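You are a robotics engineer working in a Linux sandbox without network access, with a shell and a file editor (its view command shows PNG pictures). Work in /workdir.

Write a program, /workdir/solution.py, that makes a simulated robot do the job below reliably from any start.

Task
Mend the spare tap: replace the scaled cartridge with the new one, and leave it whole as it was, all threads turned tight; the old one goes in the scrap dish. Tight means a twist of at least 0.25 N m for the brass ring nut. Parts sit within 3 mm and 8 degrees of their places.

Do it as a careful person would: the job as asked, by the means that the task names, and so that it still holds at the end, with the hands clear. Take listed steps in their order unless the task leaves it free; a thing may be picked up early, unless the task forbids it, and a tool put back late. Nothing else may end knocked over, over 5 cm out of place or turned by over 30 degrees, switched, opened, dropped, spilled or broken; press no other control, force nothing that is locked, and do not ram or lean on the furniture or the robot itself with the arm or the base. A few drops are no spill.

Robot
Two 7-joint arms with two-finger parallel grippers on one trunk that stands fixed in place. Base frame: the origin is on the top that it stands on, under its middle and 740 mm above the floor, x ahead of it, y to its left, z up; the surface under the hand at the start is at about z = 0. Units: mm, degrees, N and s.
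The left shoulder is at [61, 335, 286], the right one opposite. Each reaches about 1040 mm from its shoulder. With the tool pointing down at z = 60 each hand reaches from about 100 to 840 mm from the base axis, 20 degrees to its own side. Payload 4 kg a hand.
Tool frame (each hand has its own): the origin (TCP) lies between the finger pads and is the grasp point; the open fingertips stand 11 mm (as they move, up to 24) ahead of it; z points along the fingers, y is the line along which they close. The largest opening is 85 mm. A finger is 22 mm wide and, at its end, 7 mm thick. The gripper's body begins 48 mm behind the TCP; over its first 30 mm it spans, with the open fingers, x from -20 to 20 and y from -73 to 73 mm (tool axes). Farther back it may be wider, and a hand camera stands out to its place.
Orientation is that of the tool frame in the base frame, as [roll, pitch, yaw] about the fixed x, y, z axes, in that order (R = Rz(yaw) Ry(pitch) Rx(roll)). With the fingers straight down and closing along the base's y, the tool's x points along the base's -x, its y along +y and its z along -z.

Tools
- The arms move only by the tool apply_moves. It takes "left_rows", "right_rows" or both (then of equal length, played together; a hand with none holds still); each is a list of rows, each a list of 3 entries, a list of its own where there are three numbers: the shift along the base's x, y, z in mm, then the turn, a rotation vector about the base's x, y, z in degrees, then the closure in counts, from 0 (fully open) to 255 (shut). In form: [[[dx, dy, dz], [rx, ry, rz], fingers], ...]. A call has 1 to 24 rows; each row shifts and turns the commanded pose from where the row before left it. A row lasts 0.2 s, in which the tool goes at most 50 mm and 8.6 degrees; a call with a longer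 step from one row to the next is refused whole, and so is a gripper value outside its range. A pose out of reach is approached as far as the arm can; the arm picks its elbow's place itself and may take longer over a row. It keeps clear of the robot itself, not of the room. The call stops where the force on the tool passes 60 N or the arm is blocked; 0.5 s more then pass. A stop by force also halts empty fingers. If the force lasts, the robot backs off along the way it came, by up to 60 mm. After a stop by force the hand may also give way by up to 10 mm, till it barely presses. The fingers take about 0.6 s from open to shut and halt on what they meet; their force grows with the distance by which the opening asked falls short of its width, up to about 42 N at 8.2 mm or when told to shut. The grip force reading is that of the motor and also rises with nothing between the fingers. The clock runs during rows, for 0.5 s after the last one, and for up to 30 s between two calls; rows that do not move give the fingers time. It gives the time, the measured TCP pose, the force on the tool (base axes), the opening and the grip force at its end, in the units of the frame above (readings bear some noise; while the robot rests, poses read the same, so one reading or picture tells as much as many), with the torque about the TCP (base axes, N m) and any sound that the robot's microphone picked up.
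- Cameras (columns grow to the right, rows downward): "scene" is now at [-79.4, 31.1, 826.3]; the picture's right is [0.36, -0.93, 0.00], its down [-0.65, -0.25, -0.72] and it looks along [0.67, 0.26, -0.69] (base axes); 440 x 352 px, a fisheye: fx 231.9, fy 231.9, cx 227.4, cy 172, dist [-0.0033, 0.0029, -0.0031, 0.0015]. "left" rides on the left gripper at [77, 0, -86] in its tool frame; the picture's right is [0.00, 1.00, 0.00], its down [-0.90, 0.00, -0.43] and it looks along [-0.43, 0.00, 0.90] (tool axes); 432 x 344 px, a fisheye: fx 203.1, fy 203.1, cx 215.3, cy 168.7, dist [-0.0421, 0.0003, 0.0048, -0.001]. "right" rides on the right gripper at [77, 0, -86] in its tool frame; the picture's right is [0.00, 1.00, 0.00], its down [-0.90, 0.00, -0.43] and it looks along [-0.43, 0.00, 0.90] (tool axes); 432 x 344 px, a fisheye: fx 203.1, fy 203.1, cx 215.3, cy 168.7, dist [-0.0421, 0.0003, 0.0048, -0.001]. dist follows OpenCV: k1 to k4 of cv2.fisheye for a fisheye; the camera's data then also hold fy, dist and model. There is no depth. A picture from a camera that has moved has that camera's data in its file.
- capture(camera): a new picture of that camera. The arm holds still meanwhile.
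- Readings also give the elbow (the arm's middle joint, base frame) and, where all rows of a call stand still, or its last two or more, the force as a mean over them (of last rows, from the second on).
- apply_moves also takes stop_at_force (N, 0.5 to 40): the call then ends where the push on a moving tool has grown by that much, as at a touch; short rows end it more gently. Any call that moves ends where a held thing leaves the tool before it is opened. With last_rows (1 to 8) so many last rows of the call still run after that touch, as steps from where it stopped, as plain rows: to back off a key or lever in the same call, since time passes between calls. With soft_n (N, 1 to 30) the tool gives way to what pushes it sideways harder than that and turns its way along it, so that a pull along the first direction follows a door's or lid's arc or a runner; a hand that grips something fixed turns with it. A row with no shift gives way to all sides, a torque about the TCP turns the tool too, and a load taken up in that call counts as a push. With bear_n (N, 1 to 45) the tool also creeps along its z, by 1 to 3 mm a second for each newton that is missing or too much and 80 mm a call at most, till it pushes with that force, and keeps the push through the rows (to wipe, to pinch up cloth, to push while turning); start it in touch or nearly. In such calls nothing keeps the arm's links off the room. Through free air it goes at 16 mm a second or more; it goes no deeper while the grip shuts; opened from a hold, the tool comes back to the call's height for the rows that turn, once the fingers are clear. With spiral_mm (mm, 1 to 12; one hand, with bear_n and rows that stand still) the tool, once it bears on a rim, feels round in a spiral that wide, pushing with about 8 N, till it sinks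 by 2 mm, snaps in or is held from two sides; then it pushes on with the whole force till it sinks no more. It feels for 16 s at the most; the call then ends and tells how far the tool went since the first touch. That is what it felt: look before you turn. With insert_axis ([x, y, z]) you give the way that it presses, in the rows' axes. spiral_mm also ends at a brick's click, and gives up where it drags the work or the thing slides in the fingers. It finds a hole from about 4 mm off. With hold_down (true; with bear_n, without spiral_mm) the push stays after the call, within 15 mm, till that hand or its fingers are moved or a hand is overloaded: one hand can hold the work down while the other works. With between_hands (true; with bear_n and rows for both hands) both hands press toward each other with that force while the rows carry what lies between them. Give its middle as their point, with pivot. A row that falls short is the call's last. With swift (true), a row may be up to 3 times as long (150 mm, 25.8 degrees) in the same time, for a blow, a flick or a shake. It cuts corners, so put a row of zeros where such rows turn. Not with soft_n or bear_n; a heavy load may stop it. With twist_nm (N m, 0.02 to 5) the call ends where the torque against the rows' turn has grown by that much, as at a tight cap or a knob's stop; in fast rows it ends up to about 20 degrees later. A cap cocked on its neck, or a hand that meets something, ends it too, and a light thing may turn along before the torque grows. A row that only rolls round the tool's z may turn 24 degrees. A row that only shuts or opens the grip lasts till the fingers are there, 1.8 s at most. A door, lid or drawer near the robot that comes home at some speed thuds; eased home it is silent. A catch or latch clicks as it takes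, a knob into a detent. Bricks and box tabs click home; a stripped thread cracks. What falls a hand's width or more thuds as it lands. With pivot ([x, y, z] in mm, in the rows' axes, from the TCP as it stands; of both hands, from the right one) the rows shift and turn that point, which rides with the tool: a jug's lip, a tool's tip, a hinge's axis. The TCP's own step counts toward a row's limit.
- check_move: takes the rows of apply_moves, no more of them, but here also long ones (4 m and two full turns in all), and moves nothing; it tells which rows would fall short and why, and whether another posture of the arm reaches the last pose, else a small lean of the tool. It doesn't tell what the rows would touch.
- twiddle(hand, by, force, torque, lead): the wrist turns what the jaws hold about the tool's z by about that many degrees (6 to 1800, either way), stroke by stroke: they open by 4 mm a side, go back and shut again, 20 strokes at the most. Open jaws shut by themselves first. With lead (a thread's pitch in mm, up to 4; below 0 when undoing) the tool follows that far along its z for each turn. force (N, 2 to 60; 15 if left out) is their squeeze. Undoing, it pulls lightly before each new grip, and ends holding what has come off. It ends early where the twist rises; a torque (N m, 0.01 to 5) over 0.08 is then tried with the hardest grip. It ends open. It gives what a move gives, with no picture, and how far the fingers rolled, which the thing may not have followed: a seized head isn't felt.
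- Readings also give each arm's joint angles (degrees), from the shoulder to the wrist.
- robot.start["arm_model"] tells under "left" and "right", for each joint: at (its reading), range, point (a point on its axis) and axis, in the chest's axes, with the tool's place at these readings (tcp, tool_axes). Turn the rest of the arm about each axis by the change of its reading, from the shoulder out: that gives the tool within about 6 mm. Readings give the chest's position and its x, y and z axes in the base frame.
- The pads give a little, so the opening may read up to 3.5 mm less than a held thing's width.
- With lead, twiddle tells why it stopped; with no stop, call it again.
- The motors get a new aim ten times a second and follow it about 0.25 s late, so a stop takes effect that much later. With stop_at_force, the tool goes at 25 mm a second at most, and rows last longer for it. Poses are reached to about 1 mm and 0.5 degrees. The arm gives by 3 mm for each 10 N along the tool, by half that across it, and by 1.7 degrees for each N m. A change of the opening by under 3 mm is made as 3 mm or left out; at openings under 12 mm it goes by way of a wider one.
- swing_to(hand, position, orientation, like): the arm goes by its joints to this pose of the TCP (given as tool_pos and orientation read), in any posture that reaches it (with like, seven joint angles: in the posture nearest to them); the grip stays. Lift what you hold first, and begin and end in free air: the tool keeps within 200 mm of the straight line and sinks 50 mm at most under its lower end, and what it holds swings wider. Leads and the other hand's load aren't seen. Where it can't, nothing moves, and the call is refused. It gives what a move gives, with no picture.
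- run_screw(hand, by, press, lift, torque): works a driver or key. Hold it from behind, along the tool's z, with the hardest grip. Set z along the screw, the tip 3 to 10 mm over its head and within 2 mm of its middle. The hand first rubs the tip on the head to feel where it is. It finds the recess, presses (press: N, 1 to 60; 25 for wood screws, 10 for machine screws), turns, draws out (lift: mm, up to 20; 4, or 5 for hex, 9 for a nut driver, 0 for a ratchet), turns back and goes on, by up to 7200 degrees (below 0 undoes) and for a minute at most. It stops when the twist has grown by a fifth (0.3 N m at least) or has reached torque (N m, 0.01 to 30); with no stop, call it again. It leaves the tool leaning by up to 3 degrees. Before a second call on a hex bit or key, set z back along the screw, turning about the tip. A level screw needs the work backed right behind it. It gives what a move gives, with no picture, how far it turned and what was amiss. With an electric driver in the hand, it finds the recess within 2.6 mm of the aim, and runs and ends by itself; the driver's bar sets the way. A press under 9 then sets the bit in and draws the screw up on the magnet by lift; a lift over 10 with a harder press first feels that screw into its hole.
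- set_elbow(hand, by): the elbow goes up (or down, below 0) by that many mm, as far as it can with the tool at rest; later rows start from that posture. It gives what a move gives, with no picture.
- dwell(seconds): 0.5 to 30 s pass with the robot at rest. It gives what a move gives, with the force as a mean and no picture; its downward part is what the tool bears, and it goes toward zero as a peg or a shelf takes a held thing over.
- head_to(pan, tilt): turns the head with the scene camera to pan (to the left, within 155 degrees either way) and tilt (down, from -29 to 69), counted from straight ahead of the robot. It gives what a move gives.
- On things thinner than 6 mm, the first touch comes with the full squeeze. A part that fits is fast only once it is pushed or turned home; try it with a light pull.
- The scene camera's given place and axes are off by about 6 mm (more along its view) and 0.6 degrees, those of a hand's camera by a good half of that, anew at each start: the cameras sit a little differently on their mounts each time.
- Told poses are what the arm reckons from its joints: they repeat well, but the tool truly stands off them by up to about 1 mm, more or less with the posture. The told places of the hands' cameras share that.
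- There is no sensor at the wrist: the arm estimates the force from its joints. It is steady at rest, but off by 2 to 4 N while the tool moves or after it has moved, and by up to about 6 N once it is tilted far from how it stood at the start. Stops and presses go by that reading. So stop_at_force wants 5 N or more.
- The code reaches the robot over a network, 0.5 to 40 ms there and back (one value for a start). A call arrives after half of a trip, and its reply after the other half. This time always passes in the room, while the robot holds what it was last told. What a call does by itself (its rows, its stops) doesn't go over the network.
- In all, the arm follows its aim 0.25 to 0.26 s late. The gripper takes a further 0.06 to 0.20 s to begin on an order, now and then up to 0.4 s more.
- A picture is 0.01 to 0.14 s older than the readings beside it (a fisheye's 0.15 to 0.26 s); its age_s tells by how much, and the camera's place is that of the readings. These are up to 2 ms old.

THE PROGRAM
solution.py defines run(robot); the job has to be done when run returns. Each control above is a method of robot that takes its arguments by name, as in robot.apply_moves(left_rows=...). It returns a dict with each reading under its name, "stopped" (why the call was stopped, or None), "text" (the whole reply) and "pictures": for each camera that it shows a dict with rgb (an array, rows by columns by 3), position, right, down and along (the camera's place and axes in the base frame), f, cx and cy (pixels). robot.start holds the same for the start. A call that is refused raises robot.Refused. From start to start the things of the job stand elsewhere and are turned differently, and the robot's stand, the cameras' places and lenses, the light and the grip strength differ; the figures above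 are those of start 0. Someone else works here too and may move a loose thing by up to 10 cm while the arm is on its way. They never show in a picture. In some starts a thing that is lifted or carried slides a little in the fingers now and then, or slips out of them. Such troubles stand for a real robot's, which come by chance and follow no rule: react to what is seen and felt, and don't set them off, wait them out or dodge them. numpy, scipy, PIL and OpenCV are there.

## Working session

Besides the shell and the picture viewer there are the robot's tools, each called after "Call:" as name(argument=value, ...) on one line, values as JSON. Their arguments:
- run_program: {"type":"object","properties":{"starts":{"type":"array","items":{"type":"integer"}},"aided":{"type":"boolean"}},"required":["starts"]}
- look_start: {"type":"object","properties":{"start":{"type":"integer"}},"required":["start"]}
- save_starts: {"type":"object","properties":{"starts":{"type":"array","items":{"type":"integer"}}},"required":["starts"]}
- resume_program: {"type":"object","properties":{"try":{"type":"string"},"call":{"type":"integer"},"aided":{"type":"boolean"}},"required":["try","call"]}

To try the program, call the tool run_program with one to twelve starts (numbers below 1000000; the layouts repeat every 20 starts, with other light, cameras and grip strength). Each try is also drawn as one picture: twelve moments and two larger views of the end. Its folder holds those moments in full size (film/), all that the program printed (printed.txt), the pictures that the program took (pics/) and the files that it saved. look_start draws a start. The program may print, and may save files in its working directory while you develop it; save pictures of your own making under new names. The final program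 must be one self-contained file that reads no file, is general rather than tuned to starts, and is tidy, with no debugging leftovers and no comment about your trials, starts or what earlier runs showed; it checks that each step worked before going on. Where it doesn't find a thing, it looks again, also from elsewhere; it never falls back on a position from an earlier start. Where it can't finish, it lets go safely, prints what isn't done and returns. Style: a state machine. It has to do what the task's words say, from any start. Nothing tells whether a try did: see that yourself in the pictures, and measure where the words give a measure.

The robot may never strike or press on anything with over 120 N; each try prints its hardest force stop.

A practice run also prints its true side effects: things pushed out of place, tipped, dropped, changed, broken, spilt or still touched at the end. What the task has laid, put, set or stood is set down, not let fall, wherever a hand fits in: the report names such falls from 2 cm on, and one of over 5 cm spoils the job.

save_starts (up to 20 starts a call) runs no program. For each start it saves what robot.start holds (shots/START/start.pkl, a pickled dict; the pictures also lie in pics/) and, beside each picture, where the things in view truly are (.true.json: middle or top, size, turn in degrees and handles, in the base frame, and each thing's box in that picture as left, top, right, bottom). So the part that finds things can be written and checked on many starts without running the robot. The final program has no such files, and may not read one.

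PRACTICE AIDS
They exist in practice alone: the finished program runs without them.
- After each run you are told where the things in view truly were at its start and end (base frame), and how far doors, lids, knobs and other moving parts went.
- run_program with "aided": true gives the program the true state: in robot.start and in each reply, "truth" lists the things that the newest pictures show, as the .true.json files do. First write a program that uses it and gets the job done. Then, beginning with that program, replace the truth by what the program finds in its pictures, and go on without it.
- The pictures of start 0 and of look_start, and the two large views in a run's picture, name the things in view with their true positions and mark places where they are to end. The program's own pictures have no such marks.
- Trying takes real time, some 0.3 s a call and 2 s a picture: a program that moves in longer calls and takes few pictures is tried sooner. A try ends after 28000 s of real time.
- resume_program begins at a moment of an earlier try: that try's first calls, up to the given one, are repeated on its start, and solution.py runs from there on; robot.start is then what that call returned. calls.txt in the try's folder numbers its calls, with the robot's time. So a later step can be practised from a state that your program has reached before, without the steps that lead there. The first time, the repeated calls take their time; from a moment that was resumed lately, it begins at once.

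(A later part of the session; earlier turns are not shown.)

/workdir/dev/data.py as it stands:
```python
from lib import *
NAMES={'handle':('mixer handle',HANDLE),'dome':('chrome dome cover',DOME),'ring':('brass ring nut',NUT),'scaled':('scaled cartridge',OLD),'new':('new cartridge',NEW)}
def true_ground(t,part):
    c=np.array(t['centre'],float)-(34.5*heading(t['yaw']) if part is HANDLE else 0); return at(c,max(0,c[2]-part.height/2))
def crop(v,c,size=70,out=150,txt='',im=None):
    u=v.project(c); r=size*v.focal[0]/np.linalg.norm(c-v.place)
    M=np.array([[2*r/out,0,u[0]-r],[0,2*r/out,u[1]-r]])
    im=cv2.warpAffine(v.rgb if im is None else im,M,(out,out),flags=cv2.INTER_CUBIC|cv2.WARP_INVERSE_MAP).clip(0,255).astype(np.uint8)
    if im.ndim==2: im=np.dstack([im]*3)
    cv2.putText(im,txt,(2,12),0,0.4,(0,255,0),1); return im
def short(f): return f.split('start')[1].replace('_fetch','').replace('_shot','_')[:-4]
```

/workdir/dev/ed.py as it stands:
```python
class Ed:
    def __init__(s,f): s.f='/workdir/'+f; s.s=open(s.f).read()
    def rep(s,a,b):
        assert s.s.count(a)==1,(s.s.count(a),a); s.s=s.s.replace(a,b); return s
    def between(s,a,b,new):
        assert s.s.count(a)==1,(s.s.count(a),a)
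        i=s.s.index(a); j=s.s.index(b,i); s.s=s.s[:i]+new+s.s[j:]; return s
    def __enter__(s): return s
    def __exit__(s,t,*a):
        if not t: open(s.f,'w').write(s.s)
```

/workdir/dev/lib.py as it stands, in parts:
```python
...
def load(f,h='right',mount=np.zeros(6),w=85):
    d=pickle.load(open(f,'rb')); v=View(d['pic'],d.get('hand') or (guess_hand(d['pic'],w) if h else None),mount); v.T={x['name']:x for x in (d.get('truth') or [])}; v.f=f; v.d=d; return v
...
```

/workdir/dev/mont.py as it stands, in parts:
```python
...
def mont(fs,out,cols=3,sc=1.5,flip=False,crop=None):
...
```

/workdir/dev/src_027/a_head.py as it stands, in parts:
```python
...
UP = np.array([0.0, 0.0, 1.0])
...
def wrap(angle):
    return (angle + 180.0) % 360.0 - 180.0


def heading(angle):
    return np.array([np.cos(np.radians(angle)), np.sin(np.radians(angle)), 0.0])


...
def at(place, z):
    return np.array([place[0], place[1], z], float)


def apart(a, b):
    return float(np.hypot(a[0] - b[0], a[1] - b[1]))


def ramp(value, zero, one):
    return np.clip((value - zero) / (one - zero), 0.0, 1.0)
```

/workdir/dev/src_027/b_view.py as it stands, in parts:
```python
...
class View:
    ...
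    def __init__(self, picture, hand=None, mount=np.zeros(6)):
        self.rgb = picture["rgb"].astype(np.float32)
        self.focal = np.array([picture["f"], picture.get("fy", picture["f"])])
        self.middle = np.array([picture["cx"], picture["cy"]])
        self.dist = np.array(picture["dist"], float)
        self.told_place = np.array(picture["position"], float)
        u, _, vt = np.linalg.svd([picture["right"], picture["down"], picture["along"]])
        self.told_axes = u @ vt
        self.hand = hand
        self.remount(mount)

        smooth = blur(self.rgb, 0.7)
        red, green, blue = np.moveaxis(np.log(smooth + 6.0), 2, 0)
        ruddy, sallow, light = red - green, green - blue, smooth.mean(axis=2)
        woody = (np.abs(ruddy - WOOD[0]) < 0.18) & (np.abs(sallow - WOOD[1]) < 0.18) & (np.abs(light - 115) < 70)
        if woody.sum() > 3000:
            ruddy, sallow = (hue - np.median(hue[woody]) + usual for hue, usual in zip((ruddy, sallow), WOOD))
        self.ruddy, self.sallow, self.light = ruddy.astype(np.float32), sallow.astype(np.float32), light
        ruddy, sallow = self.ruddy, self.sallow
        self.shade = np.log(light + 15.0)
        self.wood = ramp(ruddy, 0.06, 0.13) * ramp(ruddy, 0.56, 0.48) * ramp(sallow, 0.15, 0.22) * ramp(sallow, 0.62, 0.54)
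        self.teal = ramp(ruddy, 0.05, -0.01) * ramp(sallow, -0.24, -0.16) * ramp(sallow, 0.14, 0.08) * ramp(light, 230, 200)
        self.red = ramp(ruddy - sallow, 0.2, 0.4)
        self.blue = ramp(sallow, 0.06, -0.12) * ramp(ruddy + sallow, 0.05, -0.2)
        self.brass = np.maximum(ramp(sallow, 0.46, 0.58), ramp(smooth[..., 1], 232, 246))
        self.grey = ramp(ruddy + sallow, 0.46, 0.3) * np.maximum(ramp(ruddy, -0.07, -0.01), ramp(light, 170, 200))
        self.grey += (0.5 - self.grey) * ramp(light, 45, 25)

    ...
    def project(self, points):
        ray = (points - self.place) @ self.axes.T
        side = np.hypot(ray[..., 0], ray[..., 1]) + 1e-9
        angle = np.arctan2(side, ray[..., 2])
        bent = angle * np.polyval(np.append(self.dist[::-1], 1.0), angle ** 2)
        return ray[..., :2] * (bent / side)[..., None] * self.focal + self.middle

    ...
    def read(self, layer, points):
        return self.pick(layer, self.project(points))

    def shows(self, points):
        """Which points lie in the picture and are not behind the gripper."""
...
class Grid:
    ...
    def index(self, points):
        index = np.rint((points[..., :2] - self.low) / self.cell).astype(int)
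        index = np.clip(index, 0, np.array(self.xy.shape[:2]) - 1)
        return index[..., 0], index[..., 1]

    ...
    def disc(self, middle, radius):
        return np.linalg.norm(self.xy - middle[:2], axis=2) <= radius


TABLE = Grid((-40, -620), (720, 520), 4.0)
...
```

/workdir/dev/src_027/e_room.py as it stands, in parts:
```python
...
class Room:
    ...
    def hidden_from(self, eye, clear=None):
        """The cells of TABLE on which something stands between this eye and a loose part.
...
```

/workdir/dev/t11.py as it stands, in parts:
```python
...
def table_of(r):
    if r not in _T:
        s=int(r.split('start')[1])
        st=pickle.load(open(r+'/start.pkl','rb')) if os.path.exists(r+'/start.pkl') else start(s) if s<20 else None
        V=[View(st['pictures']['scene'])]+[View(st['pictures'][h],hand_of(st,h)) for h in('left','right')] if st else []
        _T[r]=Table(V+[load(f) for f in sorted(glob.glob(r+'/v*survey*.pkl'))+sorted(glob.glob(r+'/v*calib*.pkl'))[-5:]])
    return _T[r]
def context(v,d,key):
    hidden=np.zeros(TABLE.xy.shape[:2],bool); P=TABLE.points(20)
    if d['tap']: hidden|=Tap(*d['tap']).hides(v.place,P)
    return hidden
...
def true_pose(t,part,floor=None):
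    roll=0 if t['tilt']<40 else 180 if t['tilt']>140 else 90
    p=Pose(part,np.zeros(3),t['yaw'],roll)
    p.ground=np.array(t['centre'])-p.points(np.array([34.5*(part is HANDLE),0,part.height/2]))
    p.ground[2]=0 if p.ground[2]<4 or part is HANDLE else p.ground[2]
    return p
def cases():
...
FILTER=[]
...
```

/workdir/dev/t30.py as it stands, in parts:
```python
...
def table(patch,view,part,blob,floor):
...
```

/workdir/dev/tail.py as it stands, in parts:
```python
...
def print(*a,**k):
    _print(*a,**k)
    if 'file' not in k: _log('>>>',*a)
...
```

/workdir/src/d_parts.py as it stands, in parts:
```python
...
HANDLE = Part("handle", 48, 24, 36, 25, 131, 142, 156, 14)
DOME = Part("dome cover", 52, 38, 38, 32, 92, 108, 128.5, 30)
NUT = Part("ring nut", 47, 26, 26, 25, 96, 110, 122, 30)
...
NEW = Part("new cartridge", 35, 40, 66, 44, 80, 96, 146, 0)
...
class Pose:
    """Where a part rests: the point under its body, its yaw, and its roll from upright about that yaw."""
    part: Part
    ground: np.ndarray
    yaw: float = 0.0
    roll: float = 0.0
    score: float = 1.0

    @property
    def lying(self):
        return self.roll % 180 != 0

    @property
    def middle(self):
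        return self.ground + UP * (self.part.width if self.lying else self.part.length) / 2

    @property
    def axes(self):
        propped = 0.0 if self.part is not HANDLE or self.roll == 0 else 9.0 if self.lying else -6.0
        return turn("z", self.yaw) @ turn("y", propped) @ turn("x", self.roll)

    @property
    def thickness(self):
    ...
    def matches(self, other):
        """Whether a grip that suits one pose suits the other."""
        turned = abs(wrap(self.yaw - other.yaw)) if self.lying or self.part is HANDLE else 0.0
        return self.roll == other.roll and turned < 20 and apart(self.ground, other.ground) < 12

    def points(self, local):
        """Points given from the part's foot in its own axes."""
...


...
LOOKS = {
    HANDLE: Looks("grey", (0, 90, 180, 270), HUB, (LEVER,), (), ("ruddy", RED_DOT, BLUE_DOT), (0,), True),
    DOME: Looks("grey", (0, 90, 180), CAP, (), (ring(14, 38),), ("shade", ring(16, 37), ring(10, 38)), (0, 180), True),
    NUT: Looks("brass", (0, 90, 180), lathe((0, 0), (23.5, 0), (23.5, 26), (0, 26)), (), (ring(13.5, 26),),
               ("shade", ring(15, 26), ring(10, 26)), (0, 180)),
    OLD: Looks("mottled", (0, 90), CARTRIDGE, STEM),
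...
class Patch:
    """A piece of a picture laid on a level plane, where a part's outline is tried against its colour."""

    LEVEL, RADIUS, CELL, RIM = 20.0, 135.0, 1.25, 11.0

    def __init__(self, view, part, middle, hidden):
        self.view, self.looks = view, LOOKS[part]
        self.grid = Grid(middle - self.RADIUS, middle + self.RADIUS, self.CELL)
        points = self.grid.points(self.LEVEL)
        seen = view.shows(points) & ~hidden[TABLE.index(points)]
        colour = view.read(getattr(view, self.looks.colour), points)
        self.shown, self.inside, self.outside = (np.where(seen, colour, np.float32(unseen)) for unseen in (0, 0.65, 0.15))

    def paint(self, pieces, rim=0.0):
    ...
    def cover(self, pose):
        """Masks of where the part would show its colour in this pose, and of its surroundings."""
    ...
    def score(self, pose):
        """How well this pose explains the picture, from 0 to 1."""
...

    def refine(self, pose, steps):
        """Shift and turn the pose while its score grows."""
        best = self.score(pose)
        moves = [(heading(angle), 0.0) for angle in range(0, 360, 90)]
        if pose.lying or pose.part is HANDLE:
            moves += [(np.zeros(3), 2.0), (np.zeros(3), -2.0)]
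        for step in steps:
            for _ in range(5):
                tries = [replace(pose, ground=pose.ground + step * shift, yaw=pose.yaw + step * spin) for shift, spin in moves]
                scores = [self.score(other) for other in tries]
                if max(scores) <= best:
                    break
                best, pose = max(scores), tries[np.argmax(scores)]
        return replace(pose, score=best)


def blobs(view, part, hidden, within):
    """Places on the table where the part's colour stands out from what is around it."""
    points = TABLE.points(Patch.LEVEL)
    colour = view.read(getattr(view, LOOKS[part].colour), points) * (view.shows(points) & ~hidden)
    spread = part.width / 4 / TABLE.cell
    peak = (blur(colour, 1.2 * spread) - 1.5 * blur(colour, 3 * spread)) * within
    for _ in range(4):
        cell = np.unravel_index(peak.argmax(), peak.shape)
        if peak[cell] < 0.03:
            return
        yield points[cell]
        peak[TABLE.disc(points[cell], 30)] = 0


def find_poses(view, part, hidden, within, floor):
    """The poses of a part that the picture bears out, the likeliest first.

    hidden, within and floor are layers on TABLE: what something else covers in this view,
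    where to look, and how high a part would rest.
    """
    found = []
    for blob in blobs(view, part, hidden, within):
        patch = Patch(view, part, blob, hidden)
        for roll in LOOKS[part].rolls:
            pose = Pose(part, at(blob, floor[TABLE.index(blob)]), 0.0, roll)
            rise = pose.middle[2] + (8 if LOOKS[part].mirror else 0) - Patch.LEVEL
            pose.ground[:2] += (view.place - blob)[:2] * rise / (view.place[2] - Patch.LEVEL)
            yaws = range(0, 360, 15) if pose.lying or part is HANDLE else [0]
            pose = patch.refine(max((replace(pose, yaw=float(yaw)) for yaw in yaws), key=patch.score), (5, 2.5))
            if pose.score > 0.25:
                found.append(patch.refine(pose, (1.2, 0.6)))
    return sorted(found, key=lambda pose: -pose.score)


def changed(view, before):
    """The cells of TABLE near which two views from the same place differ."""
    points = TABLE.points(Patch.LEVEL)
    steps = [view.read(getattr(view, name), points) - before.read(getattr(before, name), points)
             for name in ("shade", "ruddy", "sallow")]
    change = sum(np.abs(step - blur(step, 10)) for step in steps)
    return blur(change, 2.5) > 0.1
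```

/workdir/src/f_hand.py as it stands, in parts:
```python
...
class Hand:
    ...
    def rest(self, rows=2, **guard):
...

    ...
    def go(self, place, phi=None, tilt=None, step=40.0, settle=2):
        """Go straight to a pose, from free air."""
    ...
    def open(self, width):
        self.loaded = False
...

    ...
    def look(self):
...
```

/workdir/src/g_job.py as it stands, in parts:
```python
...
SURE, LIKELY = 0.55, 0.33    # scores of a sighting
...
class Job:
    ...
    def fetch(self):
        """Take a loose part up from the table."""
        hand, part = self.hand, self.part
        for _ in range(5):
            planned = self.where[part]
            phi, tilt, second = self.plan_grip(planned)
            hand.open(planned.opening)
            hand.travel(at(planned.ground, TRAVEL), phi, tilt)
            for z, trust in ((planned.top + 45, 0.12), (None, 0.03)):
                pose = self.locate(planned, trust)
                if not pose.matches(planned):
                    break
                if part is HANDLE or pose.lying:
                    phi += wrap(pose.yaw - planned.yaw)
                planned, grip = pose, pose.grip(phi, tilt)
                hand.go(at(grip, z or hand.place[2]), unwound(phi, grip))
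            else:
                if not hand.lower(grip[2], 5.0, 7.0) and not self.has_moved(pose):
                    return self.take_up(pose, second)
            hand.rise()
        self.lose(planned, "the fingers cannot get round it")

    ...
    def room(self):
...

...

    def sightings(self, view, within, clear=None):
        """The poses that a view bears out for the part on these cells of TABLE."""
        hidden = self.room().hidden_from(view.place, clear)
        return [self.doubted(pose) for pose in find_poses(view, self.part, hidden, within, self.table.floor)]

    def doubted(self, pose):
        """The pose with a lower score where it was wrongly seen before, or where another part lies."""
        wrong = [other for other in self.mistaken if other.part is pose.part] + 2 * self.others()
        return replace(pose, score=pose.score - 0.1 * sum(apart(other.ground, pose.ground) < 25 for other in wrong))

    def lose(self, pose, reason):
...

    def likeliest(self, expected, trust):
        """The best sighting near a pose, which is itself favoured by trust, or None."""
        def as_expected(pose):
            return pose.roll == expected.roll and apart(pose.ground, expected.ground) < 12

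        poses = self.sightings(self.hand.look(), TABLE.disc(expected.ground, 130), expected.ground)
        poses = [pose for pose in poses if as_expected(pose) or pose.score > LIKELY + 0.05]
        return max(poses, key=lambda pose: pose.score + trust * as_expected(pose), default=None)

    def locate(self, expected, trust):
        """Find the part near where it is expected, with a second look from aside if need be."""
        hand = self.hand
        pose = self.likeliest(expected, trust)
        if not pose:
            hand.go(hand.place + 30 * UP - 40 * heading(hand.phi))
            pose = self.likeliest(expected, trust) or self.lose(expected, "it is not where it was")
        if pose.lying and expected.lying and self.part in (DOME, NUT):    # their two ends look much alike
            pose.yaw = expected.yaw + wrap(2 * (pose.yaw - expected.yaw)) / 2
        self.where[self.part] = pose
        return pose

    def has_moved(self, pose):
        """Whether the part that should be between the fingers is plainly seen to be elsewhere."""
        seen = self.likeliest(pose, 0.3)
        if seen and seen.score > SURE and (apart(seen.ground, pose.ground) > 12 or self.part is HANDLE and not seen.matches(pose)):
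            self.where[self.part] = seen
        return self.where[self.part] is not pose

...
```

View /workdir/pics/a.png

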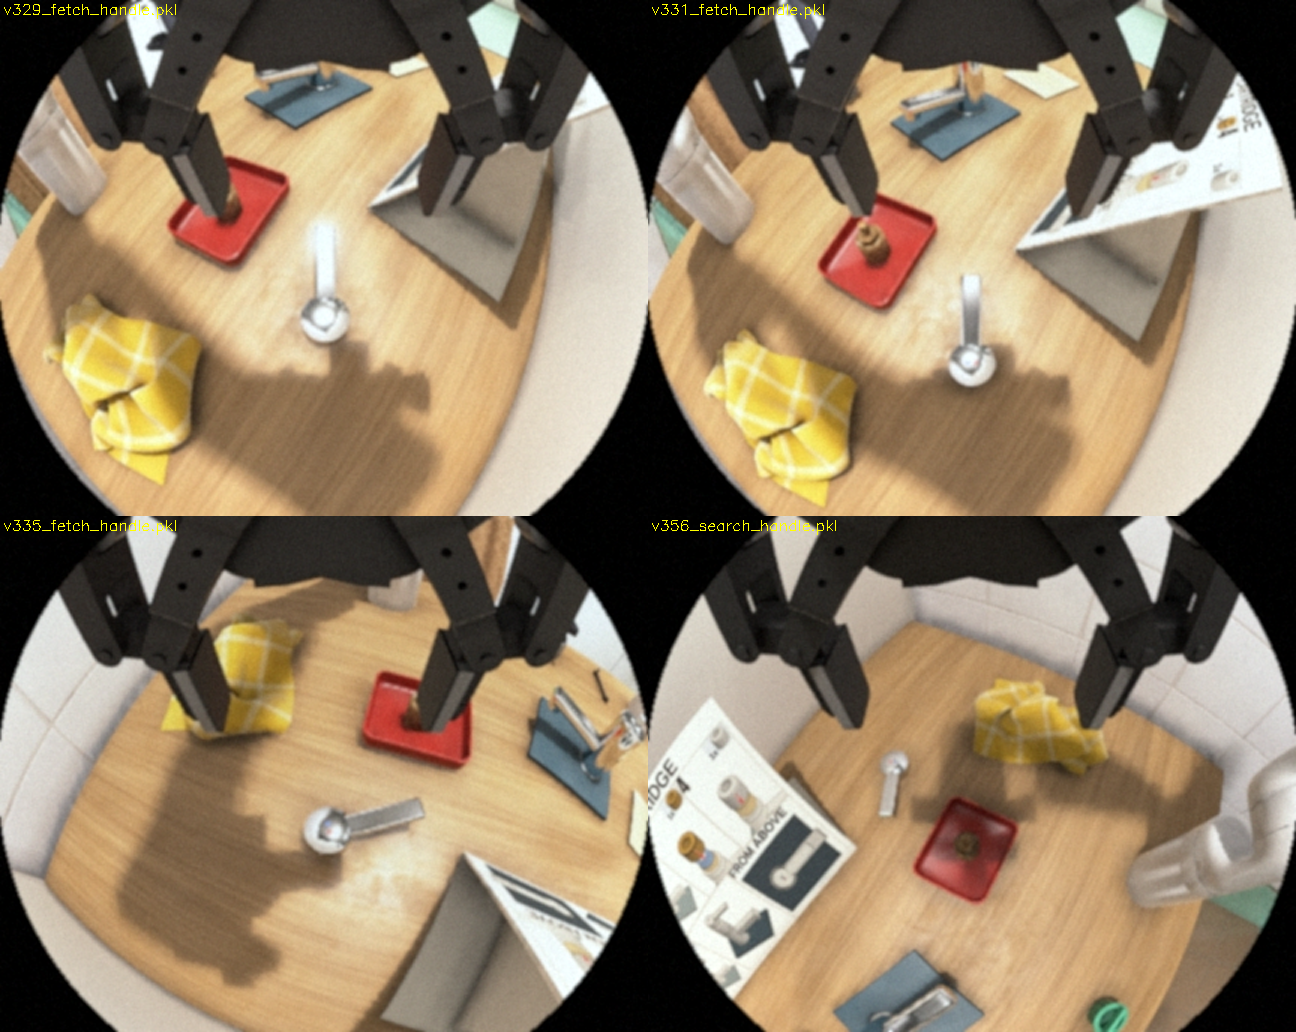

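```bash
cd /workdir && cat > dev/t32.py <<'E'
from data import *
ims=[]
for f in sys.argv[1:]:
    d=pickle.load(open(f,'rb')); v=load(f,mount=d['mount']); key=f.split('_')[-1][:-4]; name,part=NAMES[key]
    c=np.array(v.T[name]['centre'],float); ch=v.ruddy+v.sallow
    ims+=[crop(v,c,110,300),crop(v,c,110,300,'grey',v.grey*255),crop(v,c,110,300,'chroma',ch*400),crop(v,c,110,300,'ruddy',v.ruddy*800)]
    u=np.rint(v.project(c)).astype(int); print(ch[u[1],u[0]-40:u[0]+40:4]); print(v.light[u[1],u[0]-40:u[0]+40:4].round())
mont(ims,'pics/a.png',4,1)
E
rm -f pics/a.png; cd /workdir; PYTHONPATH=dev:$PYTHONPATH python3 dev/t32.py runs/028_start310/v{329,331,335}_*.pkl
```

```text
[0.45 0.41 0.35 0.31 0.3  0.32 0.35 0.35 0.26 0.04 0.03 0.05 0.38 0.35 0.36 0.38 0.34 0.29 0.31 0.38]
[197. 201. 213. 216. 221. 215. 207. 202. 195. 244. 250. 230. 185. 200. 200. 203. 211. 219. 217. 206.]
[0.45 0.43 0.38 0.29 0.33 0.33 0.36 0.36 0.33 0.14 0.12 0.11 0.28 0.39 0.41 0.38 0.31 0.27 0.31 0.41]
[195. 200. 205. 222. 214. 213. 205. 202. 195. 135. 124. 144. 197. 194. 196. 202. 212. 222. 217. 201.]
[ 0.36  0.38  0.42  0.31  0.24  0.2   0.18  0.17  0.18  0.17  0.16  0.14  0.14  0.14  0.15  0.11 -0.08  0.05  0.05  0.08]
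[202. 193. 169. 141. 163. 172. 158. 140. 128. 129. 133. 138. 141. 120. 126. 166. 163. 145. 230. 216.]
```

View /workdir/pics/a.png

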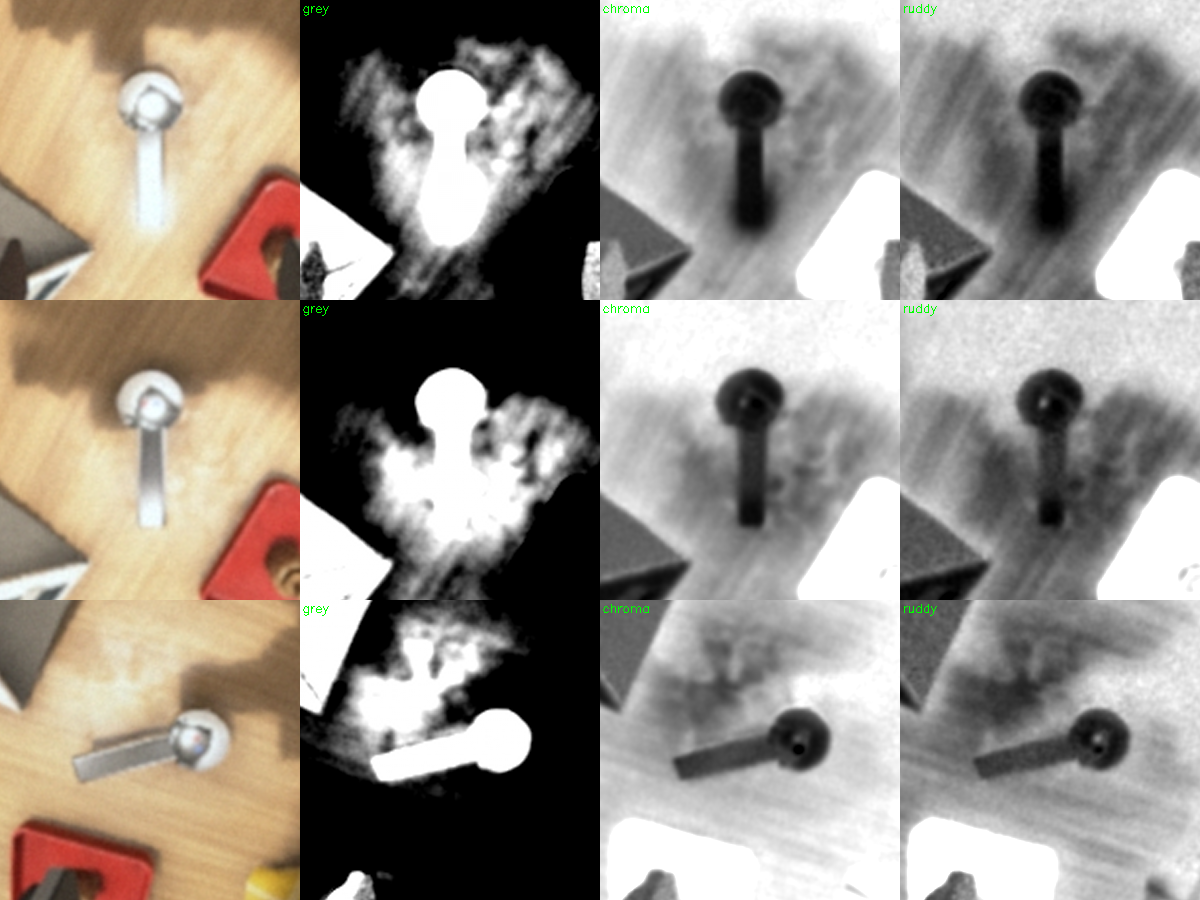

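```bash
cd /workdir && pkill -f t30.py; export PYTHONPATH=dev:$PYTHONPATH; cat > dev/t33.py <<'E'
from t11 import *
import collections
rng=np.random.default_rng(0); fs=[f for f in glob.glob('runs/02[4-9]_start*/v*fetch_[hd]*.pkl')]; rng.shuffle(fs)
H=np.zeros((2,14,16))
for f in fs[:350]:
    d=pickle.load(open(f,'rb'))
    key=f.split('_')[-1][:-4]; name,part=NAMES[key]; t={x['name']:x for x in d['truth'] or []}.get(name)
    if d['load'] or not t or t['tilt']>20 or t['centre'][2]>40: continue
    p=true_pose(t,part); v=load(f,mount=d['mount']); P=Patch(v,part,p.middle,np.zeros(TABLE.xy.shape[:2],bool))
    c,a=P.cover(p); pts=P.grid.points(20); ok=v.shows(pts); ch=v.read(v.ruddy+v.sallow,pts); li=v.read(v.light,pts)
    c=cv2.erode(c,np.ones((5,5))); a=cv2.erode(a,np.ones((5,5)))
    for k,m in enumerate((c,a)):
        m=(m>0)&ok; H[k]+=np.histogram2d(li[m],ch[m].clip(-0.049,0.749),[np.arange(-10,271,20),np.arange(-0.05,0.76,0.05)])[0]/max(m.sum(),1)
for k in (0,1):
    print('    ',np.arange(0,0.76,0.05))
    for i in range(2,14): print(20*i,(H[k,i]*10).round().astype(int))
E
python3 dev/t33.py
```

```text
     [0.   0.05 0.1  0.15 0.2  0.25 0.3  0.35 0.4  0.45 0.5  0.55 0.6  0.65 0.7  0.75]
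40 [ 1  2  7 24 25 11  4  1  0  0  0  0  0  0  0  0]
60 [ 1  2  9 28 26 11  2  1  0  0  0  0  0  0  0  1]
80 [ 3  3 12 40 33  9  2  1  0  0  0  0  0  0  0  1]
100 [ 4  4 15 54 60 19  4  1  1  1  1  1  1  1  0  1]
120 [  5   5  20  80 104  51  11   3   3   2   2   1   1   1   0   1]
140 [  5  14  32 100 144  44  15   5   3   2   2   2   1   1   0   0]
160 [  3  22  48 115 127  37  10   6   4   2   1   1   1   0   0   0]
180 [  2  17  57 116 102  34  10   5   3   1   1   1   0   0   0   0]
200 [  1  16  78 141 111  19   4   1   1   0   0   0   0   0   0   0]
220 [  2  29 114 160  72   6   1   0   0   0   0   0   0   0   0   0]
240 [  8  86 148  85  12   0   0   0   0   0   0   0   0   0   0   0]
260 [10 70 57  6  1  0  0  0  0  0  0  0  0  0  0  0]
     [0.   0.05 0.1  0.15 0.2  0.25 0.3  0.35 0.4  0.45 0.5  0.55 0.6  0.65 0.7  0.75]
40 [ 0  0  0  0  0  0  0  0  0  1  3  8 17 19  9  5]
60 [  1   0   0   0   0   1   1   1   2   4  17  55 150 132  57  38]
80 [  0   0   0   0   0   1   1   1   2   7  23  66 169 192  75  63]
100 [  0   0   0   0   0   0   1   1   5  12  28  61 111 139  67  42]
120 [  0   0   0   0   0   1   1   1   5  14  37  61  94 103  59  13]
140 [ 0  0  0  0  0  1  1  2  4 17 36 44 67 99 65 12]
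160 [ 0  0  0  0  0  1  1  2  6 15 30 50 57 89 43  4]
180 [ 0  0  0  0  1  1  1  3 18 36 43 30 27 45 19  5]
200 [ 0  0  0  0  2  3  8 29 35 24 18 13 13 11  3  0]
220 [ 0  0  0  1 10 16 28 15  5  1  2  1  1  0  0  0]
240 [0 0 1 4 7 2 1 0 0 0 0 0 0 0 0 0]
260 [0 1 1 0 0 0 0 0 0 0 0 0 0 0 0 0]
```

```bash
cd /workdir && export PYTHONPATH=dev:$PYTHONPATH; (python3 dev/t11.py _handle.pkl _dome.pkl > dev/before.txt 2>&1 &) ; sleep 8; python3 - <<'E'
import sys; sys.path.insert(0,'dev')
from ed import Ed
with Ed('src/b_view.py') as e:
    e.rep("""        self.grey = ramp(ruddy + sallow, 0.46, 0.3) * np""","""        palest = np.interp(light, [165, 250], [0.38, 0.125])    # the wood loses colour in a glare
        self.grey = ramp((ruddy + sallow) / palest, 1.2, 0.8) * np""")
E
time timeout 570 python3 dev/t11.py _handle.pkl _dome.pkl > dev/after.txt 2>&1; sleep 3; cut -c1-230 dev/before.txt; echo; cut -c1-230 dev/after.txt
```

```text
handle 0 z 250 3/3 [-0.9  0.3] [1.2 1.5] yaw 1.0 dz 0.0 sc 0.66 0.69 lead 0.01 []
handle 0 z 150 118/177 [ 0.3 -0. ] [2.8 3.5] yaw 2.0 dz 0.0 sc 0.44 0.74 lead 0.0 [('020:34/v305', (180, 1, np.float64(0.38))), ('027:101/v087', None), ('027:101/v092', (90, 38, np.float64(0.33))), ('027:101/v094', None)]
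handle 0 z 55 96/107 [ 0.3 -0.2] [2.2 2. ] yaw 2.0 dz 0.0 sc 0.6 0.83 lead 0.03 [('027:101/v123', None), ('027:101/v125', None), ('027:101/v151', (270, 52, np.float64(0.38))), ('027:101/v168', (270, 77, np.float64(0.4)))]
handle 0 z 0 76/83 [ 0.5 -0.1] [2.9 2.3] yaw 4.0 dz 0.0 sc 0.59 0.66 lead 0.05 [('027:101/v1085', (180, 4, np.float64(0.51))), ('027:101/v1437', (180, 3, np.float64(0.58))), ('027:101/v192', (180, 2, np.float64(0.47))), ('027:101/
handle 90 z 250 2/3 [-0.7 -1.2] [1.4 1.7] yaw 2.0 dz 0.0 sc 0.34 0.4 lead 0.04 [('022:3/v112', (270, 4, np.float64(0.5)))]
handle 90 z 150 7/9 [1.  0.1] [2.3 1.8] yaw 1.0 dz 0.0 sc 0.55 0.65 lead 0.03 [('022:3/v127', (270, 5, np.float64(0.51))), ('022:8/v115', (270, 3, np.float64(0.46)))]
handle 90 z 55 6/6 [1.  0.5] [1.7 0.9] yaw 1.0 dz 0.0 sc 0.68 0.69 lead 0.14 []
handle 90 z 0 2/3 [3.  0.1] [4.  0.3] yaw 1.0 dz 0.0 sc 0.62 0.64 lead 0.14 [('022:1/v129', (270, 1, np.float64(0.5)))]
handle 180 z 250 3/3 [ 0.4 -1. ] [0.6 1.7] yaw 1.0 dz 0.0 sc 0.58 0.6 lead 0.04 []
handle 180 z 150 11/12 [0.4 0.4] [1.8 1.2] yaw 2.0 dz 0.0 sc 0.52 0.7 lead 0.12 [('025:112/v084', (0, 6, np.float64(0.44)))]
handle 180 z 55 9/9 [-0.4  0.3] [4.4 1.4] yaw 3.0 dz 0.0 sc 0.47 0.7 lead 0.01 []
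handle 180 z 0 5/6 [0.8 0.3] [1.5 0.8] yaw 1.0 dz 0.0 sc 0.62 0.66 lead 0.13 [('025:112/v089', (270, 7, np.float64(0.53)))]
handle 270 z 250 2/3 [-1.6 -3.3] [3.  4.4] yaw 1.0 dz 0.0 sc 0.38 0.48 lead 0.05 [('022:8/v165', (180, 102, np.float64(0.29)))]
handle 270 z 150 9/9 [-0.1  0.3] [1.4 1. ] yaw 3.0 dz 0.0 sc 0.57 0.68 lead 0.1 []
handle 270 z 55 6/6 [0.8 0. ] [1.2 0.6] yaw 1.0 dz 0.0 sc 0.67 0.69 lead 0.15 []
handle 270 z 0 3/3 [1.8 0.8] [3.4 1.8] yaw 2.0 dz 0.0 sc 0.56 0.61 lead 0.06 []
dome c 0 z 250 3/3 [ 0.1 -0.8] [0.3 2.6] yaw 0.0 dz 0.0 sc 0.71 0.77 lead 0.11 []
dome c 0 z 150 60/67 [0.7 0.2] [2.7 2.8] yaw 0.0 dz 0.0 sc 0.53 0.82 lead 0.02 [('020:27/v264', (180, 0, np.float64(0.78))), ('028:310/v259', (90, 116, np.float64(0.51))), ('028:310/v261', (90, 120, np.float64(0.45))), ('028:310/v
dome c 0 z 55 60/61 [1.5 0.4] [3.3 7.1] yaw 0.0 dz 0.0 sc 0.68 0.83 lead 0.11 [('025:11/v066', (90, 74, np.float64(0.54)))]
dome c 0 z 0 55/55 [0.6 0.2] [3.7 2. ] yaw 0.0 dz 0.0 sc 0.49 0.73 lead 0.06 []
dome c 90 z 250 2/2 [-2.7  0.9] [3.3 2.1] yaw 93.0 dz 0.0 sc 0.67 0.68 lead 0.12 []
dome c 90 z 150 16/21 [-0.2  1.1] [5. 5.] yaw 180.0 dz 0.0 sc 0.59 0.67 lead 0.04 [('027:109/v467', None), ('027:109/v469', None), ('027:109/v478', (90, 150, np.float64(0.33))), ('027:109/v482', None)]
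dome c 90 z 55 3/3 [-1.3  1.1] [2.  3.2] yaw 2.0 dz 0.0 sc 0.65 0.67 lead 0.06 []
dome c 90 z 0 1/1 [-1.4 -1.1] [1.4 1.1] yaw 0.0 dz 0.0 sc 0.64 0.64 lead 0.21 []
dome c 180 z 250 2/2 [-0.  -0.9] [0.4 2.1] yaw 0.0 dz 0.0 sc 0.64 0.67 lead 0.17 []
dome c 180 z 150 10/10 [0.1 0.4] [1.8 1.4] yaw 0.0 dz 0.0 sc 0.67 0.78 lead 0.11 []
dome c 180 z 55 7/7 [0.3 0.5] [2.3 1.1] yaw 0.0 dz 0.0 sc 0.56 0.78 lead 0.09 []
dome c 180 z 0 5/5 [0.8 0.5] [1.3 1.5] yaw 0.0 dz 0.0 sc 0.47 0.54 lead 0.0 []

handle 0 z 250 2/3 [-0.9  0. ] [1.3 0.9] yaw 0.0 dz 0.0 sc 0.66 0.68 lead 0.05 [('022:1/v214', (180, 4, np.float64(0.53)))]
handle 0 z 150 130/177 [0.5 0.1] [2.8 3.6] yaw 2.0 dz 0.0 sc 0.41 0.73 lead 0.01 [('027:101/v087', None), ('027:101/v092', (90, 38, np.float64(0.33))), ('027:101/v094', None), ('027:101/v109', (270, 65, np.float64(0.46)))]
handle 0 z 55 96/107 [ 0.3 -0.1] [2.2 2. ] yaw 2.0 dz 0.0 sc 0.62 0.83 lead 0.04 [('027:101/v123', None), ('027:101/v125', None), ('027:101/v151', (270, 52, np.float64(0.38))), ('027:101/v168', (90, 76, np.float64(0.4)))]
handle 0 z 0 80/83 [ 0.5 -0.2] [2.9 2.3] yaw 3.0 dz 0.0 sc 0.57 0.66 lead 0.04 [('027:101/v192', (180, 2, np.float64(0.47))), ('027:107/v079', (180, 0, np.float64(0.52))), ('028:311/v333', (270, 117, np.float64(0.47)))]
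handle 90 z 250 2/3 [-0.7 -1.5] [1.6 2.2] yaw 51.0 dz 0.0 sc 0.33 0.33 lead 0.01 [('022:3/v112', (90, 11, np.float64(0.49)))]
handle 90 z 150 7/9 [-0.2  0.1] [1.4 1.8] yaw 1.0 dz 0.0 sc 0.55 0.63 lead 0.03 [('022:3/v127', (270, 5, np.float64(0.51))), ('022:8/v115', (270, 3, np.float64(0.46)))]
handle 90 z 55 5/6 [0.5 0.5] [1.5 0.9] yaw 1.0 dz 0.0 sc 0.66 0.68 lead 0.13 [('022:8/v128', (270, 2, np.float64(0.44)))]
handle 90 z 0 2/3 [2.9 0. ] [4.  0.3] yaw 2.0 dz 0.0 sc 0.6 0.61 lead 0.13 [('022:1/v129', (270, 1, np.float64(0.5)))]
handle 180 z 250 3/3 [ 1.9 -0.8] [3.5 2.8] yaw 3.0 dz 0.0 sc 0.44 0.6 lead 0.02 []
handle 180 z 150 11/12 [0.4 0.5] [1.3 1.2] yaw 1.0 dz 0.0 sc 0.58 0.69 lead 0.14 [('025:112/v084', (0, 6, np.float64(0.44)))]
handle 180 z 55 9/9 [-0.2  0.2] [4.4 1.4] yaw 3.0 dz 0.0 sc 0.47 0.69 lead 0.01 []
handle 180 z 0 5/6 [0.9 0.2] [1.5 0.8] yaw 1.0 dz 0.0 sc 0.62 0.66 lead 0.13 [('025:112/v089', (270, 7, np.float64(0.54)))]
handle 270 z 250 1/3 [-0.3 -2.3] [0.3 2.3] yaw 0.0 dz 0.0 sc 0.53 0.53 lead 0.09 [('022:1/v161', (90, 6, np.float64(0.34))), ('022:8/v165', (180, 102, np.float64(0.29)))]
handle 270 z 150 8/9 [-0.1  0.3] [1.4 1. ] yaw 3.0 dz 0.0 sc 0.57 0.67 lead 0.12 [('022:3/v168', (90, 3, np.float64(0.51)))]
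handle 270 z 55 6/6 [0.7 0.1] [1.2 0.6] yaw 1.0 dz 0.0 sc 0.55 0.68 lead 0.11 []
handle 270 z 0 3/3 [1.6 1. ] [3.  1.8] yaw 2.0 dz 0.0 sc 0.55 0.6 lead 0.06 []
dome c 0 z 250 3/3 [ 0.7 -0.9] [1.8 2.9] yaw 0.0 dz 0.0 sc 0.72 0.77 lead 0.09 []
dome c 0 z 150 66/67 [0.8 0.2] [2.7 2.3] yaw 0.0 dz 0.0 sc 0.6 0.82 lead 0.01 [('020:27/v264', (180, 0, np.float64(0.78)))]
dome c 0 z 55 60/61 [1.5 0.4] [3.1 7.2] yaw 0.0 dz 0.0 sc 0.7 0.84 lead 0.21 [('025:11/v066', (90, 74, np.float64(0.54)))]
dome c 0 z 0 55/55 [1.  0.2] [3.9 1.9] yaw 0.0 dz 0.0 sc 0.5 0.73 lead 0.09 []
dome c 90 z 250 2/2 [-1.4  3.4] [1.7 4.7] yaw 180.0 dz 0.0 sc 0.65 0.67 lead 0.11 []
dome c 90 z 150 16/21 [1.  2.1] [3.7 4.4] yaw 180.0 dz 0.0 sc 0.62 0.68 lead 0.06 [('027:109/v467', None), ('027:109/v469', None), ('027:109/v478', None), ('027:109/v482', (90, 122, np.float64(0.39)))]
dome c 90 z 55 3/3 [-0.9  1.1] [1.3 3.8] yaw 5.0 dz 0.0 sc 0.63 0.65 lead 0.07 []
dome c 90 z 0 1/1 [-0.6 -0.6] [0.6 0.6] yaw 0.0 dz 0.0 sc 0.64 0.64 lead 0.21 []
dome c 180 z 250 2/2 [ 0.7 -1. ] [1.1 2.3] yaw 0.0 dz 0.0 sc 0.66 0.68 lead 0.15 []
dome c 180 z 150 10/10 [0.2 0.5] [1.8 1.6] yaw 0.0 dz 0.0 sc 0.69 0.78 lead 0.11 []
dome c 180 z 55 7/7 [0.2 0.5] [2.3 1.4] yaw 0.0 dz 0.0 sc 0.56 0.78 lead 0.01 []
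dome c 180 z 0 4/5 [0.6 0.5] [0.9 1.5] yaw 0.0 dz 0.0 sc 0.47 0.54 lead 0.0 [('027:109/v100', (0, 6, np.float64(0.54)))]
real	5m55.982s
user	5m51.833s
sys	0m0.425s
```

```bash
cd /workdir && export PYTHONPATH=dev:$PYTHONPATH; cat > dev/t34.py <<'E'
import t11; from t11 import *
t11.FILTER[:]=sys.argv[2:]
n=0
for f,d,p,sure in cases():
    if sys.argv[1] not in f: continue
    v=load(f,mount=d['mount']); r=os.path.dirname(f)
    if apart(v.hand[0],p.ground)>70: continue
    Q=find_poses(v,p.part,context(v,d,0),TABLE.disc(p.ground,130),table_of(r).floor)
    q=Q[0] if Q else None; n+=1
    if not q or q.roll!=p.roll or apart(q.ground,p.ground)>8 or q.score<0.5: print(short(f),round(v.hand[0][2]),p.roll,[(q.roll,round(apart(q.ground,p.ground)),round(wrap(q.yaw-p.yaw)),round(float(q.score),2)) for q in Q[:3]])
print(n)
E
(python3 dev/t34.py 028_start310 _handle.pkl > dev/o1.txt &) ; python3 dev/t34.py 027_start101 _handle.pkl; cat dev/o1.txt
```

```text
101/v109_handle 214 0 [(270, 66, -179, 0.46), (90, 67, -155, 0.43)]
101/v113_handle 215 0 []
101/v115_handle 245 0 [(270, 73, 173, 0.43), (90, 73, -169, 0.42)]
101/v121_handle 246 0 [(270, 76, 171, 0.34), (90, 74, -165, 0.33)]
101/v1255_handle 215 0 [(180, 2, 0, 0.61), (0, 2, 0, 0.58), (270, 67, -3, 0.44)]
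101/v125_handle 130 0 []
101/v1393_handle 215 0 [(180, 1, 1, 0.62), (0, 2, 0, 0.59), (180, 16, 1, 0.44)]
101/v143_handle 215 0 [(90, 10, 26, 0.43), (270, 17, -13, 0.43), (180, 12, 9, 0.38)]
101/v149_handle 215 0 [(270, 23, -9, 0.5), (90, 19, 24, 0.5), (180, 18, -163, 0.35)]
101/v151_handle 103 0 [(270, 53, 6, 0.38), (180, 29, 0, 0.37), (90, 13, 109, 0.37)]
101/v168_handle 81 0 [(90, 83, 10, 0.4), (270, 82, 4, 0.39), (0, 0, 2, 0.36)]
101/v187_handle 215 0 [(180, 2, -1, 0.63), (180, 1, 0, 0.63), (0, 1, 1, 0.58)]
101/v192_handle 25 0 [(180, 3, -62, 0.47), (0, 3, -63, 0.45), (90, 65, -3, 0.38)]
101/v622_handle 81 0 [(180, 5, 12, 0.55), (270, 17, -157, 0.34), (90, 13, -133, 0.33)]
101/v637_handle 81 0 [(180, 6, 12, 0.55), (0, 5, 93, 0.35), (90, 21, -125, 0.34)]
101/v652_handle 81 0 [(180, 4, 12, 0.55), (180, 3, 12, 0.49), (0, 5, 92, 0.36)]
101/v671_handle 81 0 [(180, 2, 12, 0.55), (180, 3, 12, 0.49), (0, 5, 92, 0.37)]
101/v686_handle 81 0 [(180, 5, 12, 0.55), (90, 21, -126, 0.35), (270, 17, -153, 0.34)]
101/v855_handle 215 0 [(180, 3, 0, 0.55), (0, 1, 0, 0.54), (0, 8, 1, 0.44)]
101/v874_handle 215 0 [(180, 3, 0, 0.6), (180, 2, 0, 0.59), (0, 1, 0, 0.57)]
101/v963_handle 215 0 [(180, 2, -2, 0.72), (180, 2, -2, 0.72), (0, 0, 0, 0.71)]
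152
310/v329_handle 215 0 [(180, 3, -5, 0.45), (0, 1, -1, 0.42), (270, 76, -38, 0.39)]
310/v331_handle 245 0 [(180, 1, 0, 0.56), (0, 2, -1, 0.55), (270, 69, -14, 0.4)]
310/v339_handle 216 0 [(180, 2, 78, 0.37), (90, 5, 93, 0.36), (270, 7, -76, 0.35)]
310/v349_handle 216 0 [(180, 2, -7, 0.42), (180, 72, -1, 0.38), (180, 73, -1, 0.38)]
310/v361_handle 214 0 [(180, 73, -1, 0.37), (270, 79, -45, 0.37), (90, 5, 97, 0.37)]
310/v371_handle 215 0 [(180, 3, -2, 0.45), (0, 1, 1, 0.44), (270, 75, -32, 0.4)]
310/v377_handle 215 0 [(180, 2, 4, 0.58), (0, 1, -1, 0.55), (180, 10, 3, 0.48)]
310/v381_handle 215 0 [(180, 3, -2, 0.46), (0, 1, -1, 0.45), (270, 74, -38, 0.4)]
310/v383_handle 245 0 [(0, 2, -1, 0.47), (180, 1, -2, 0.46), (90, 7, 114, 0.35)]
310/v404_handle 216 0 [(180, 1, 4, 0.56), (0, 3, -1, 0.56), (180, 9, 1, 0.48)]
310/v410_handle 215 0 [(180, 2, 4, 0.59), (0, 2, -1, 0.58), (270, 65, 14, 0.43)]
310/v414_handle 215 0 [(180, 2, 4, 0.59), (0, 3, -1, 0.58), (180, 9, 1, 0.49)]
310/v416_handle 245 0 [(180, 1, 0, 0.5), (0, 3, 0, 0.49), (270, 61, -6, 0.36)]
310/v480_handle 216 0 [(180, 1, -2, 0.7), (0, 1, -1, 0.68), (270, 2, 101, 0.41)]
310/v501_handle 214 0 [(180, 2, -3, 0.42), (0, 0, 1, 0.4), (270, 76, -35, 0.39)]
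310/v612_handle 214 0 [(180, 3, -1, 0.68), (0, 1, -1, 0.67), (180, 12, -1, 0.48)]
37
```

```bash
cd /workdir && export PYTHONPATH=dev:$PYTHONPATH; python3 - <<'E'
import sys; sys.path.insert(0,'dev')
from ed import Ed
with Ed('src/d_parts.py') as e:
    e.rep("""    score: float = 1.0

""","""    score: float = 1.0
    evidence: np.ndarray = None    # what the views so far say for each of its ways

    def ways(self):
        \"\"\"The part in this place in each way that it may rest.\"\"\"
        return [replace(self, roll=roll, yaw=float(yaw)) for roll in LOOKS[self.part].rolls
                for yaw in (range(0, 360, 15) if roll % 180 or self.part is HANDLE else [0])]

""")
    e.rep("""    LEVEL, RADIUS, CELL, RIM = 20.0, 135.0, 1.25, 11.0
""","""    LEVEL, RADIUS, CELL, RIM = 20.0, 135.0, 1.25, 11.0
    TRUST = 0.15    # the most that earlier knowledge adds to a score
""")
    e.between("    def refine(self, pose, steps):","def blobs(",'''    def refine(self, pose, steps, spin=0.0):
        """Shift the pose while its score grows, and turn it by spin degrees for each mm of a step."""
        best = self.score(pose)
        moves = [(heading(angle), 0.0) for angle in range(0, 360, 90)]
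        if spin and (pose.lying or pose.part is HANDLE):
            moves += [(np.zeros(3), spin), (np.zeros(3), -spin)]
        for step in steps:
            for _ in range(4):
                tries = [replace(pose, ground=pose.ground + step * shift, yaw=pose.yaw + step * turned) for shift, turned in moves]
                scores = [self.score(other) for other in tries]
                if max(scores) <= best:
                    break
                best, pose = max(scores), tries[np.argmax(scores)]
        return replace(pose, score=best)

    def sight(self, seed, expected):
        """The pose near the seed that best suits this picture and, if it lies as expected, what was known before."""
        poses = [self.refine(way, (5, 2.5)) for way in seed.ways()]
        bonus = np.zeros(len(poses))
        if expected:
            known = expected.evidence
            if known is None:
                known = np.array([expected.matches(way) for way in expected.ways()], float)
            bonus = np.maximum(self.TRUST + 0.8 * (known - known.max()), 0)
            bonus *= [apart(pose.ground, expected.ground) < 12 for pose in poses]
        evidence = bonus + [pose.score for pose in poses]
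        best = self.refine(poses[evidence.argmax()], (2.5, 1.2, 0.6), 2.0)
        return replace(best, score=best.score + bonus[evidence.argmax()], evidence=evidence)


''')
    e.between("def find_poses(","def changed(",'''def find_poses(view, part, hidden, within, floor, expected=None):
    """The poses of a part that the picture may show, with their scores.

    hidden, within and floor are layers on TABLE: what something else covers in this view,
    where to look, and how high a part would rest.
    """
    seeds = [expected] if expected else []
    for blob in blobs(view, part, hidden, within):
        rise = floor[TABLE.index(blob)] + part.width / 2 - Patch.LEVEL
        ground = at(blob + (view.place - blob) * rise / (view.place[2] - Patch.LEVEL), floor[TABLE.index(blob)])
        if not expected or apart(ground, expected.ground) > 10:
            seeds.append(Pose(part, ground))
    return [Patch(view, part, seed.ground, hidden).sight(seed, expected) for seed in seeds]


''')
with Ed('src/g_job.py') as e:
    e.rep("""            for z, trust in ((planned.top + 45, 0.12), (None, 0.03)):
                pose = self.locate(planned, trust)
""","""            for z in (planned.top + 45, None):
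                pose = self.locate(planned)
""")
    e.between("    def sightings(self","    def doubted(",'''    def sightings(self, view, within, expected=None):
        """The poses that a view may show for the part on these cells of TABLE."""
        hidden = self.room().hidden_from(view.place, expected and expected.ground)
        return [self.doubted(pose) for pose in find_poses(view, self.part, hidden, within, self.table.floor, expected)]

''')
    e.between("    def likeliest(self","        if pose.lying and expected.lying",'''    def likeliest(self, expected):
        """The best sighting near a pose in a new picture, or None."""
        poses = self.sightings(self.hand.look(), TABLE.disc(expected.ground, 130), expected)
        return max((pose for pose in poses if pose.score > LIKELY + 0.07), key=lambda pose: pose.score, default=None)

    def locate(self, expected):
        """Find the part near where it is expected, with a second look from aside if need be."""
        hand = self.hand
        pose = self.likeliest(expected)
        if not pose:
            hand.go(hand.place + 30 * UP - 40 * heading(hand.phi))
            pose = self.likeliest(expected) or self.lose(expected, "it is not where it was")
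''')
    e.rep("seen = self.likeliest(pose, 0.3)","seen = self.likeliest(pose)")
E
sed -n '/def ways/,/+3p/p' src/d_parts.py | head -8
cat > dev/t35.py <<'E'
# replay sequences with fusion.  args: shard nshards
from t11 import *
import collections
out=[]; sh,ns=int(sys.argv[1]),int(sys.argv[2]); pat=sys.argv[3] if len(sys.argv)>3 else 'runs/02[3-9]_start*'
for r in sorted(glob.glob(pat))[sh::ns]:
    prev={}; cnt=collections.Counter()
    for f in sorted(glob.glob(r+'/v*fetch*.pkl')+glob.glob(r+'/v*search*.pkl'),key=lambda f:int(os.path.basename(f)[1:].split('_')[0])):
        d=pickle.load(open(f,'rb'))
        if d['load']: continue
        key=f.split('_')[-1][:-4]; name,part=NAMES[key]; t={x['name']:x for x in d['truth'] or []}.get(name)
        if not t or t['centre'][2]>60: continue
        p=true_pose(t,part); tk=(key,tuple(np.round(np.array(t['centre'])/4)),p.roll)
        v=load(f,mount=d['mount'])
        if 'fetch' in f and apart(v.hand[0],p.ground)>80 or not v.shows(p.middle): continue
        cnt[tk]+=1; cnt[key]+=1
        if cnt[tk]>7 or cnt[key]>40 or p.roll==0 and part in (NEW,NUT,DOME) and cnt[key]<4 and int(r.split('start')[1])%3: continue
        hid=context(v,d,0); fl=table_of(r).floor; t0=time.process_time()
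        exp=prev[key][1] if key in prev and prev[key][0]==tk else None
        Q=sorted(find_poses(v,part,hid,TABLE.disc(p.ground,130),fl,exp),key=lambda q:-q.score)
        q=Q[0] if Q else None
        prev[key]=(tk,q if q and q.score>0.33 else None)
        ok=q and apart(q.ground,p.ground)<10
        out.append((f,key,p.roll,bool(exp),v.hand[0][2],q and (q.roll,(q.ground-p.ground)[:2],wrap(q.yaw-p.yaw),q.score),time.process_time()-t0))
    pickle.dump(out,open(f'dev/t35_{sh}.pkl','wb'))
print('done')
E
(nohup python3 dev/t35.py 0 2 > dev/o0.txt 2>&1 &); (nohup python3 dev/t35.py 1 2 > dev/o1.txt 2>&1 &); sleep 30; cat dev/o0.txt dev/o1.txt
```

```text
    def ways(self):
        """The part in this place in each way that it may rest."""
        return [replace(self, roll=roll, yaw=float(yaw)) for roll in LOOKS[self.part].rolls
                for yaw in (range(0, 360, 15) if roll % 180 or self.part is HANDLE else [0])]

    @property
    def lying(self):
        return self.roll % 180 != 0
```

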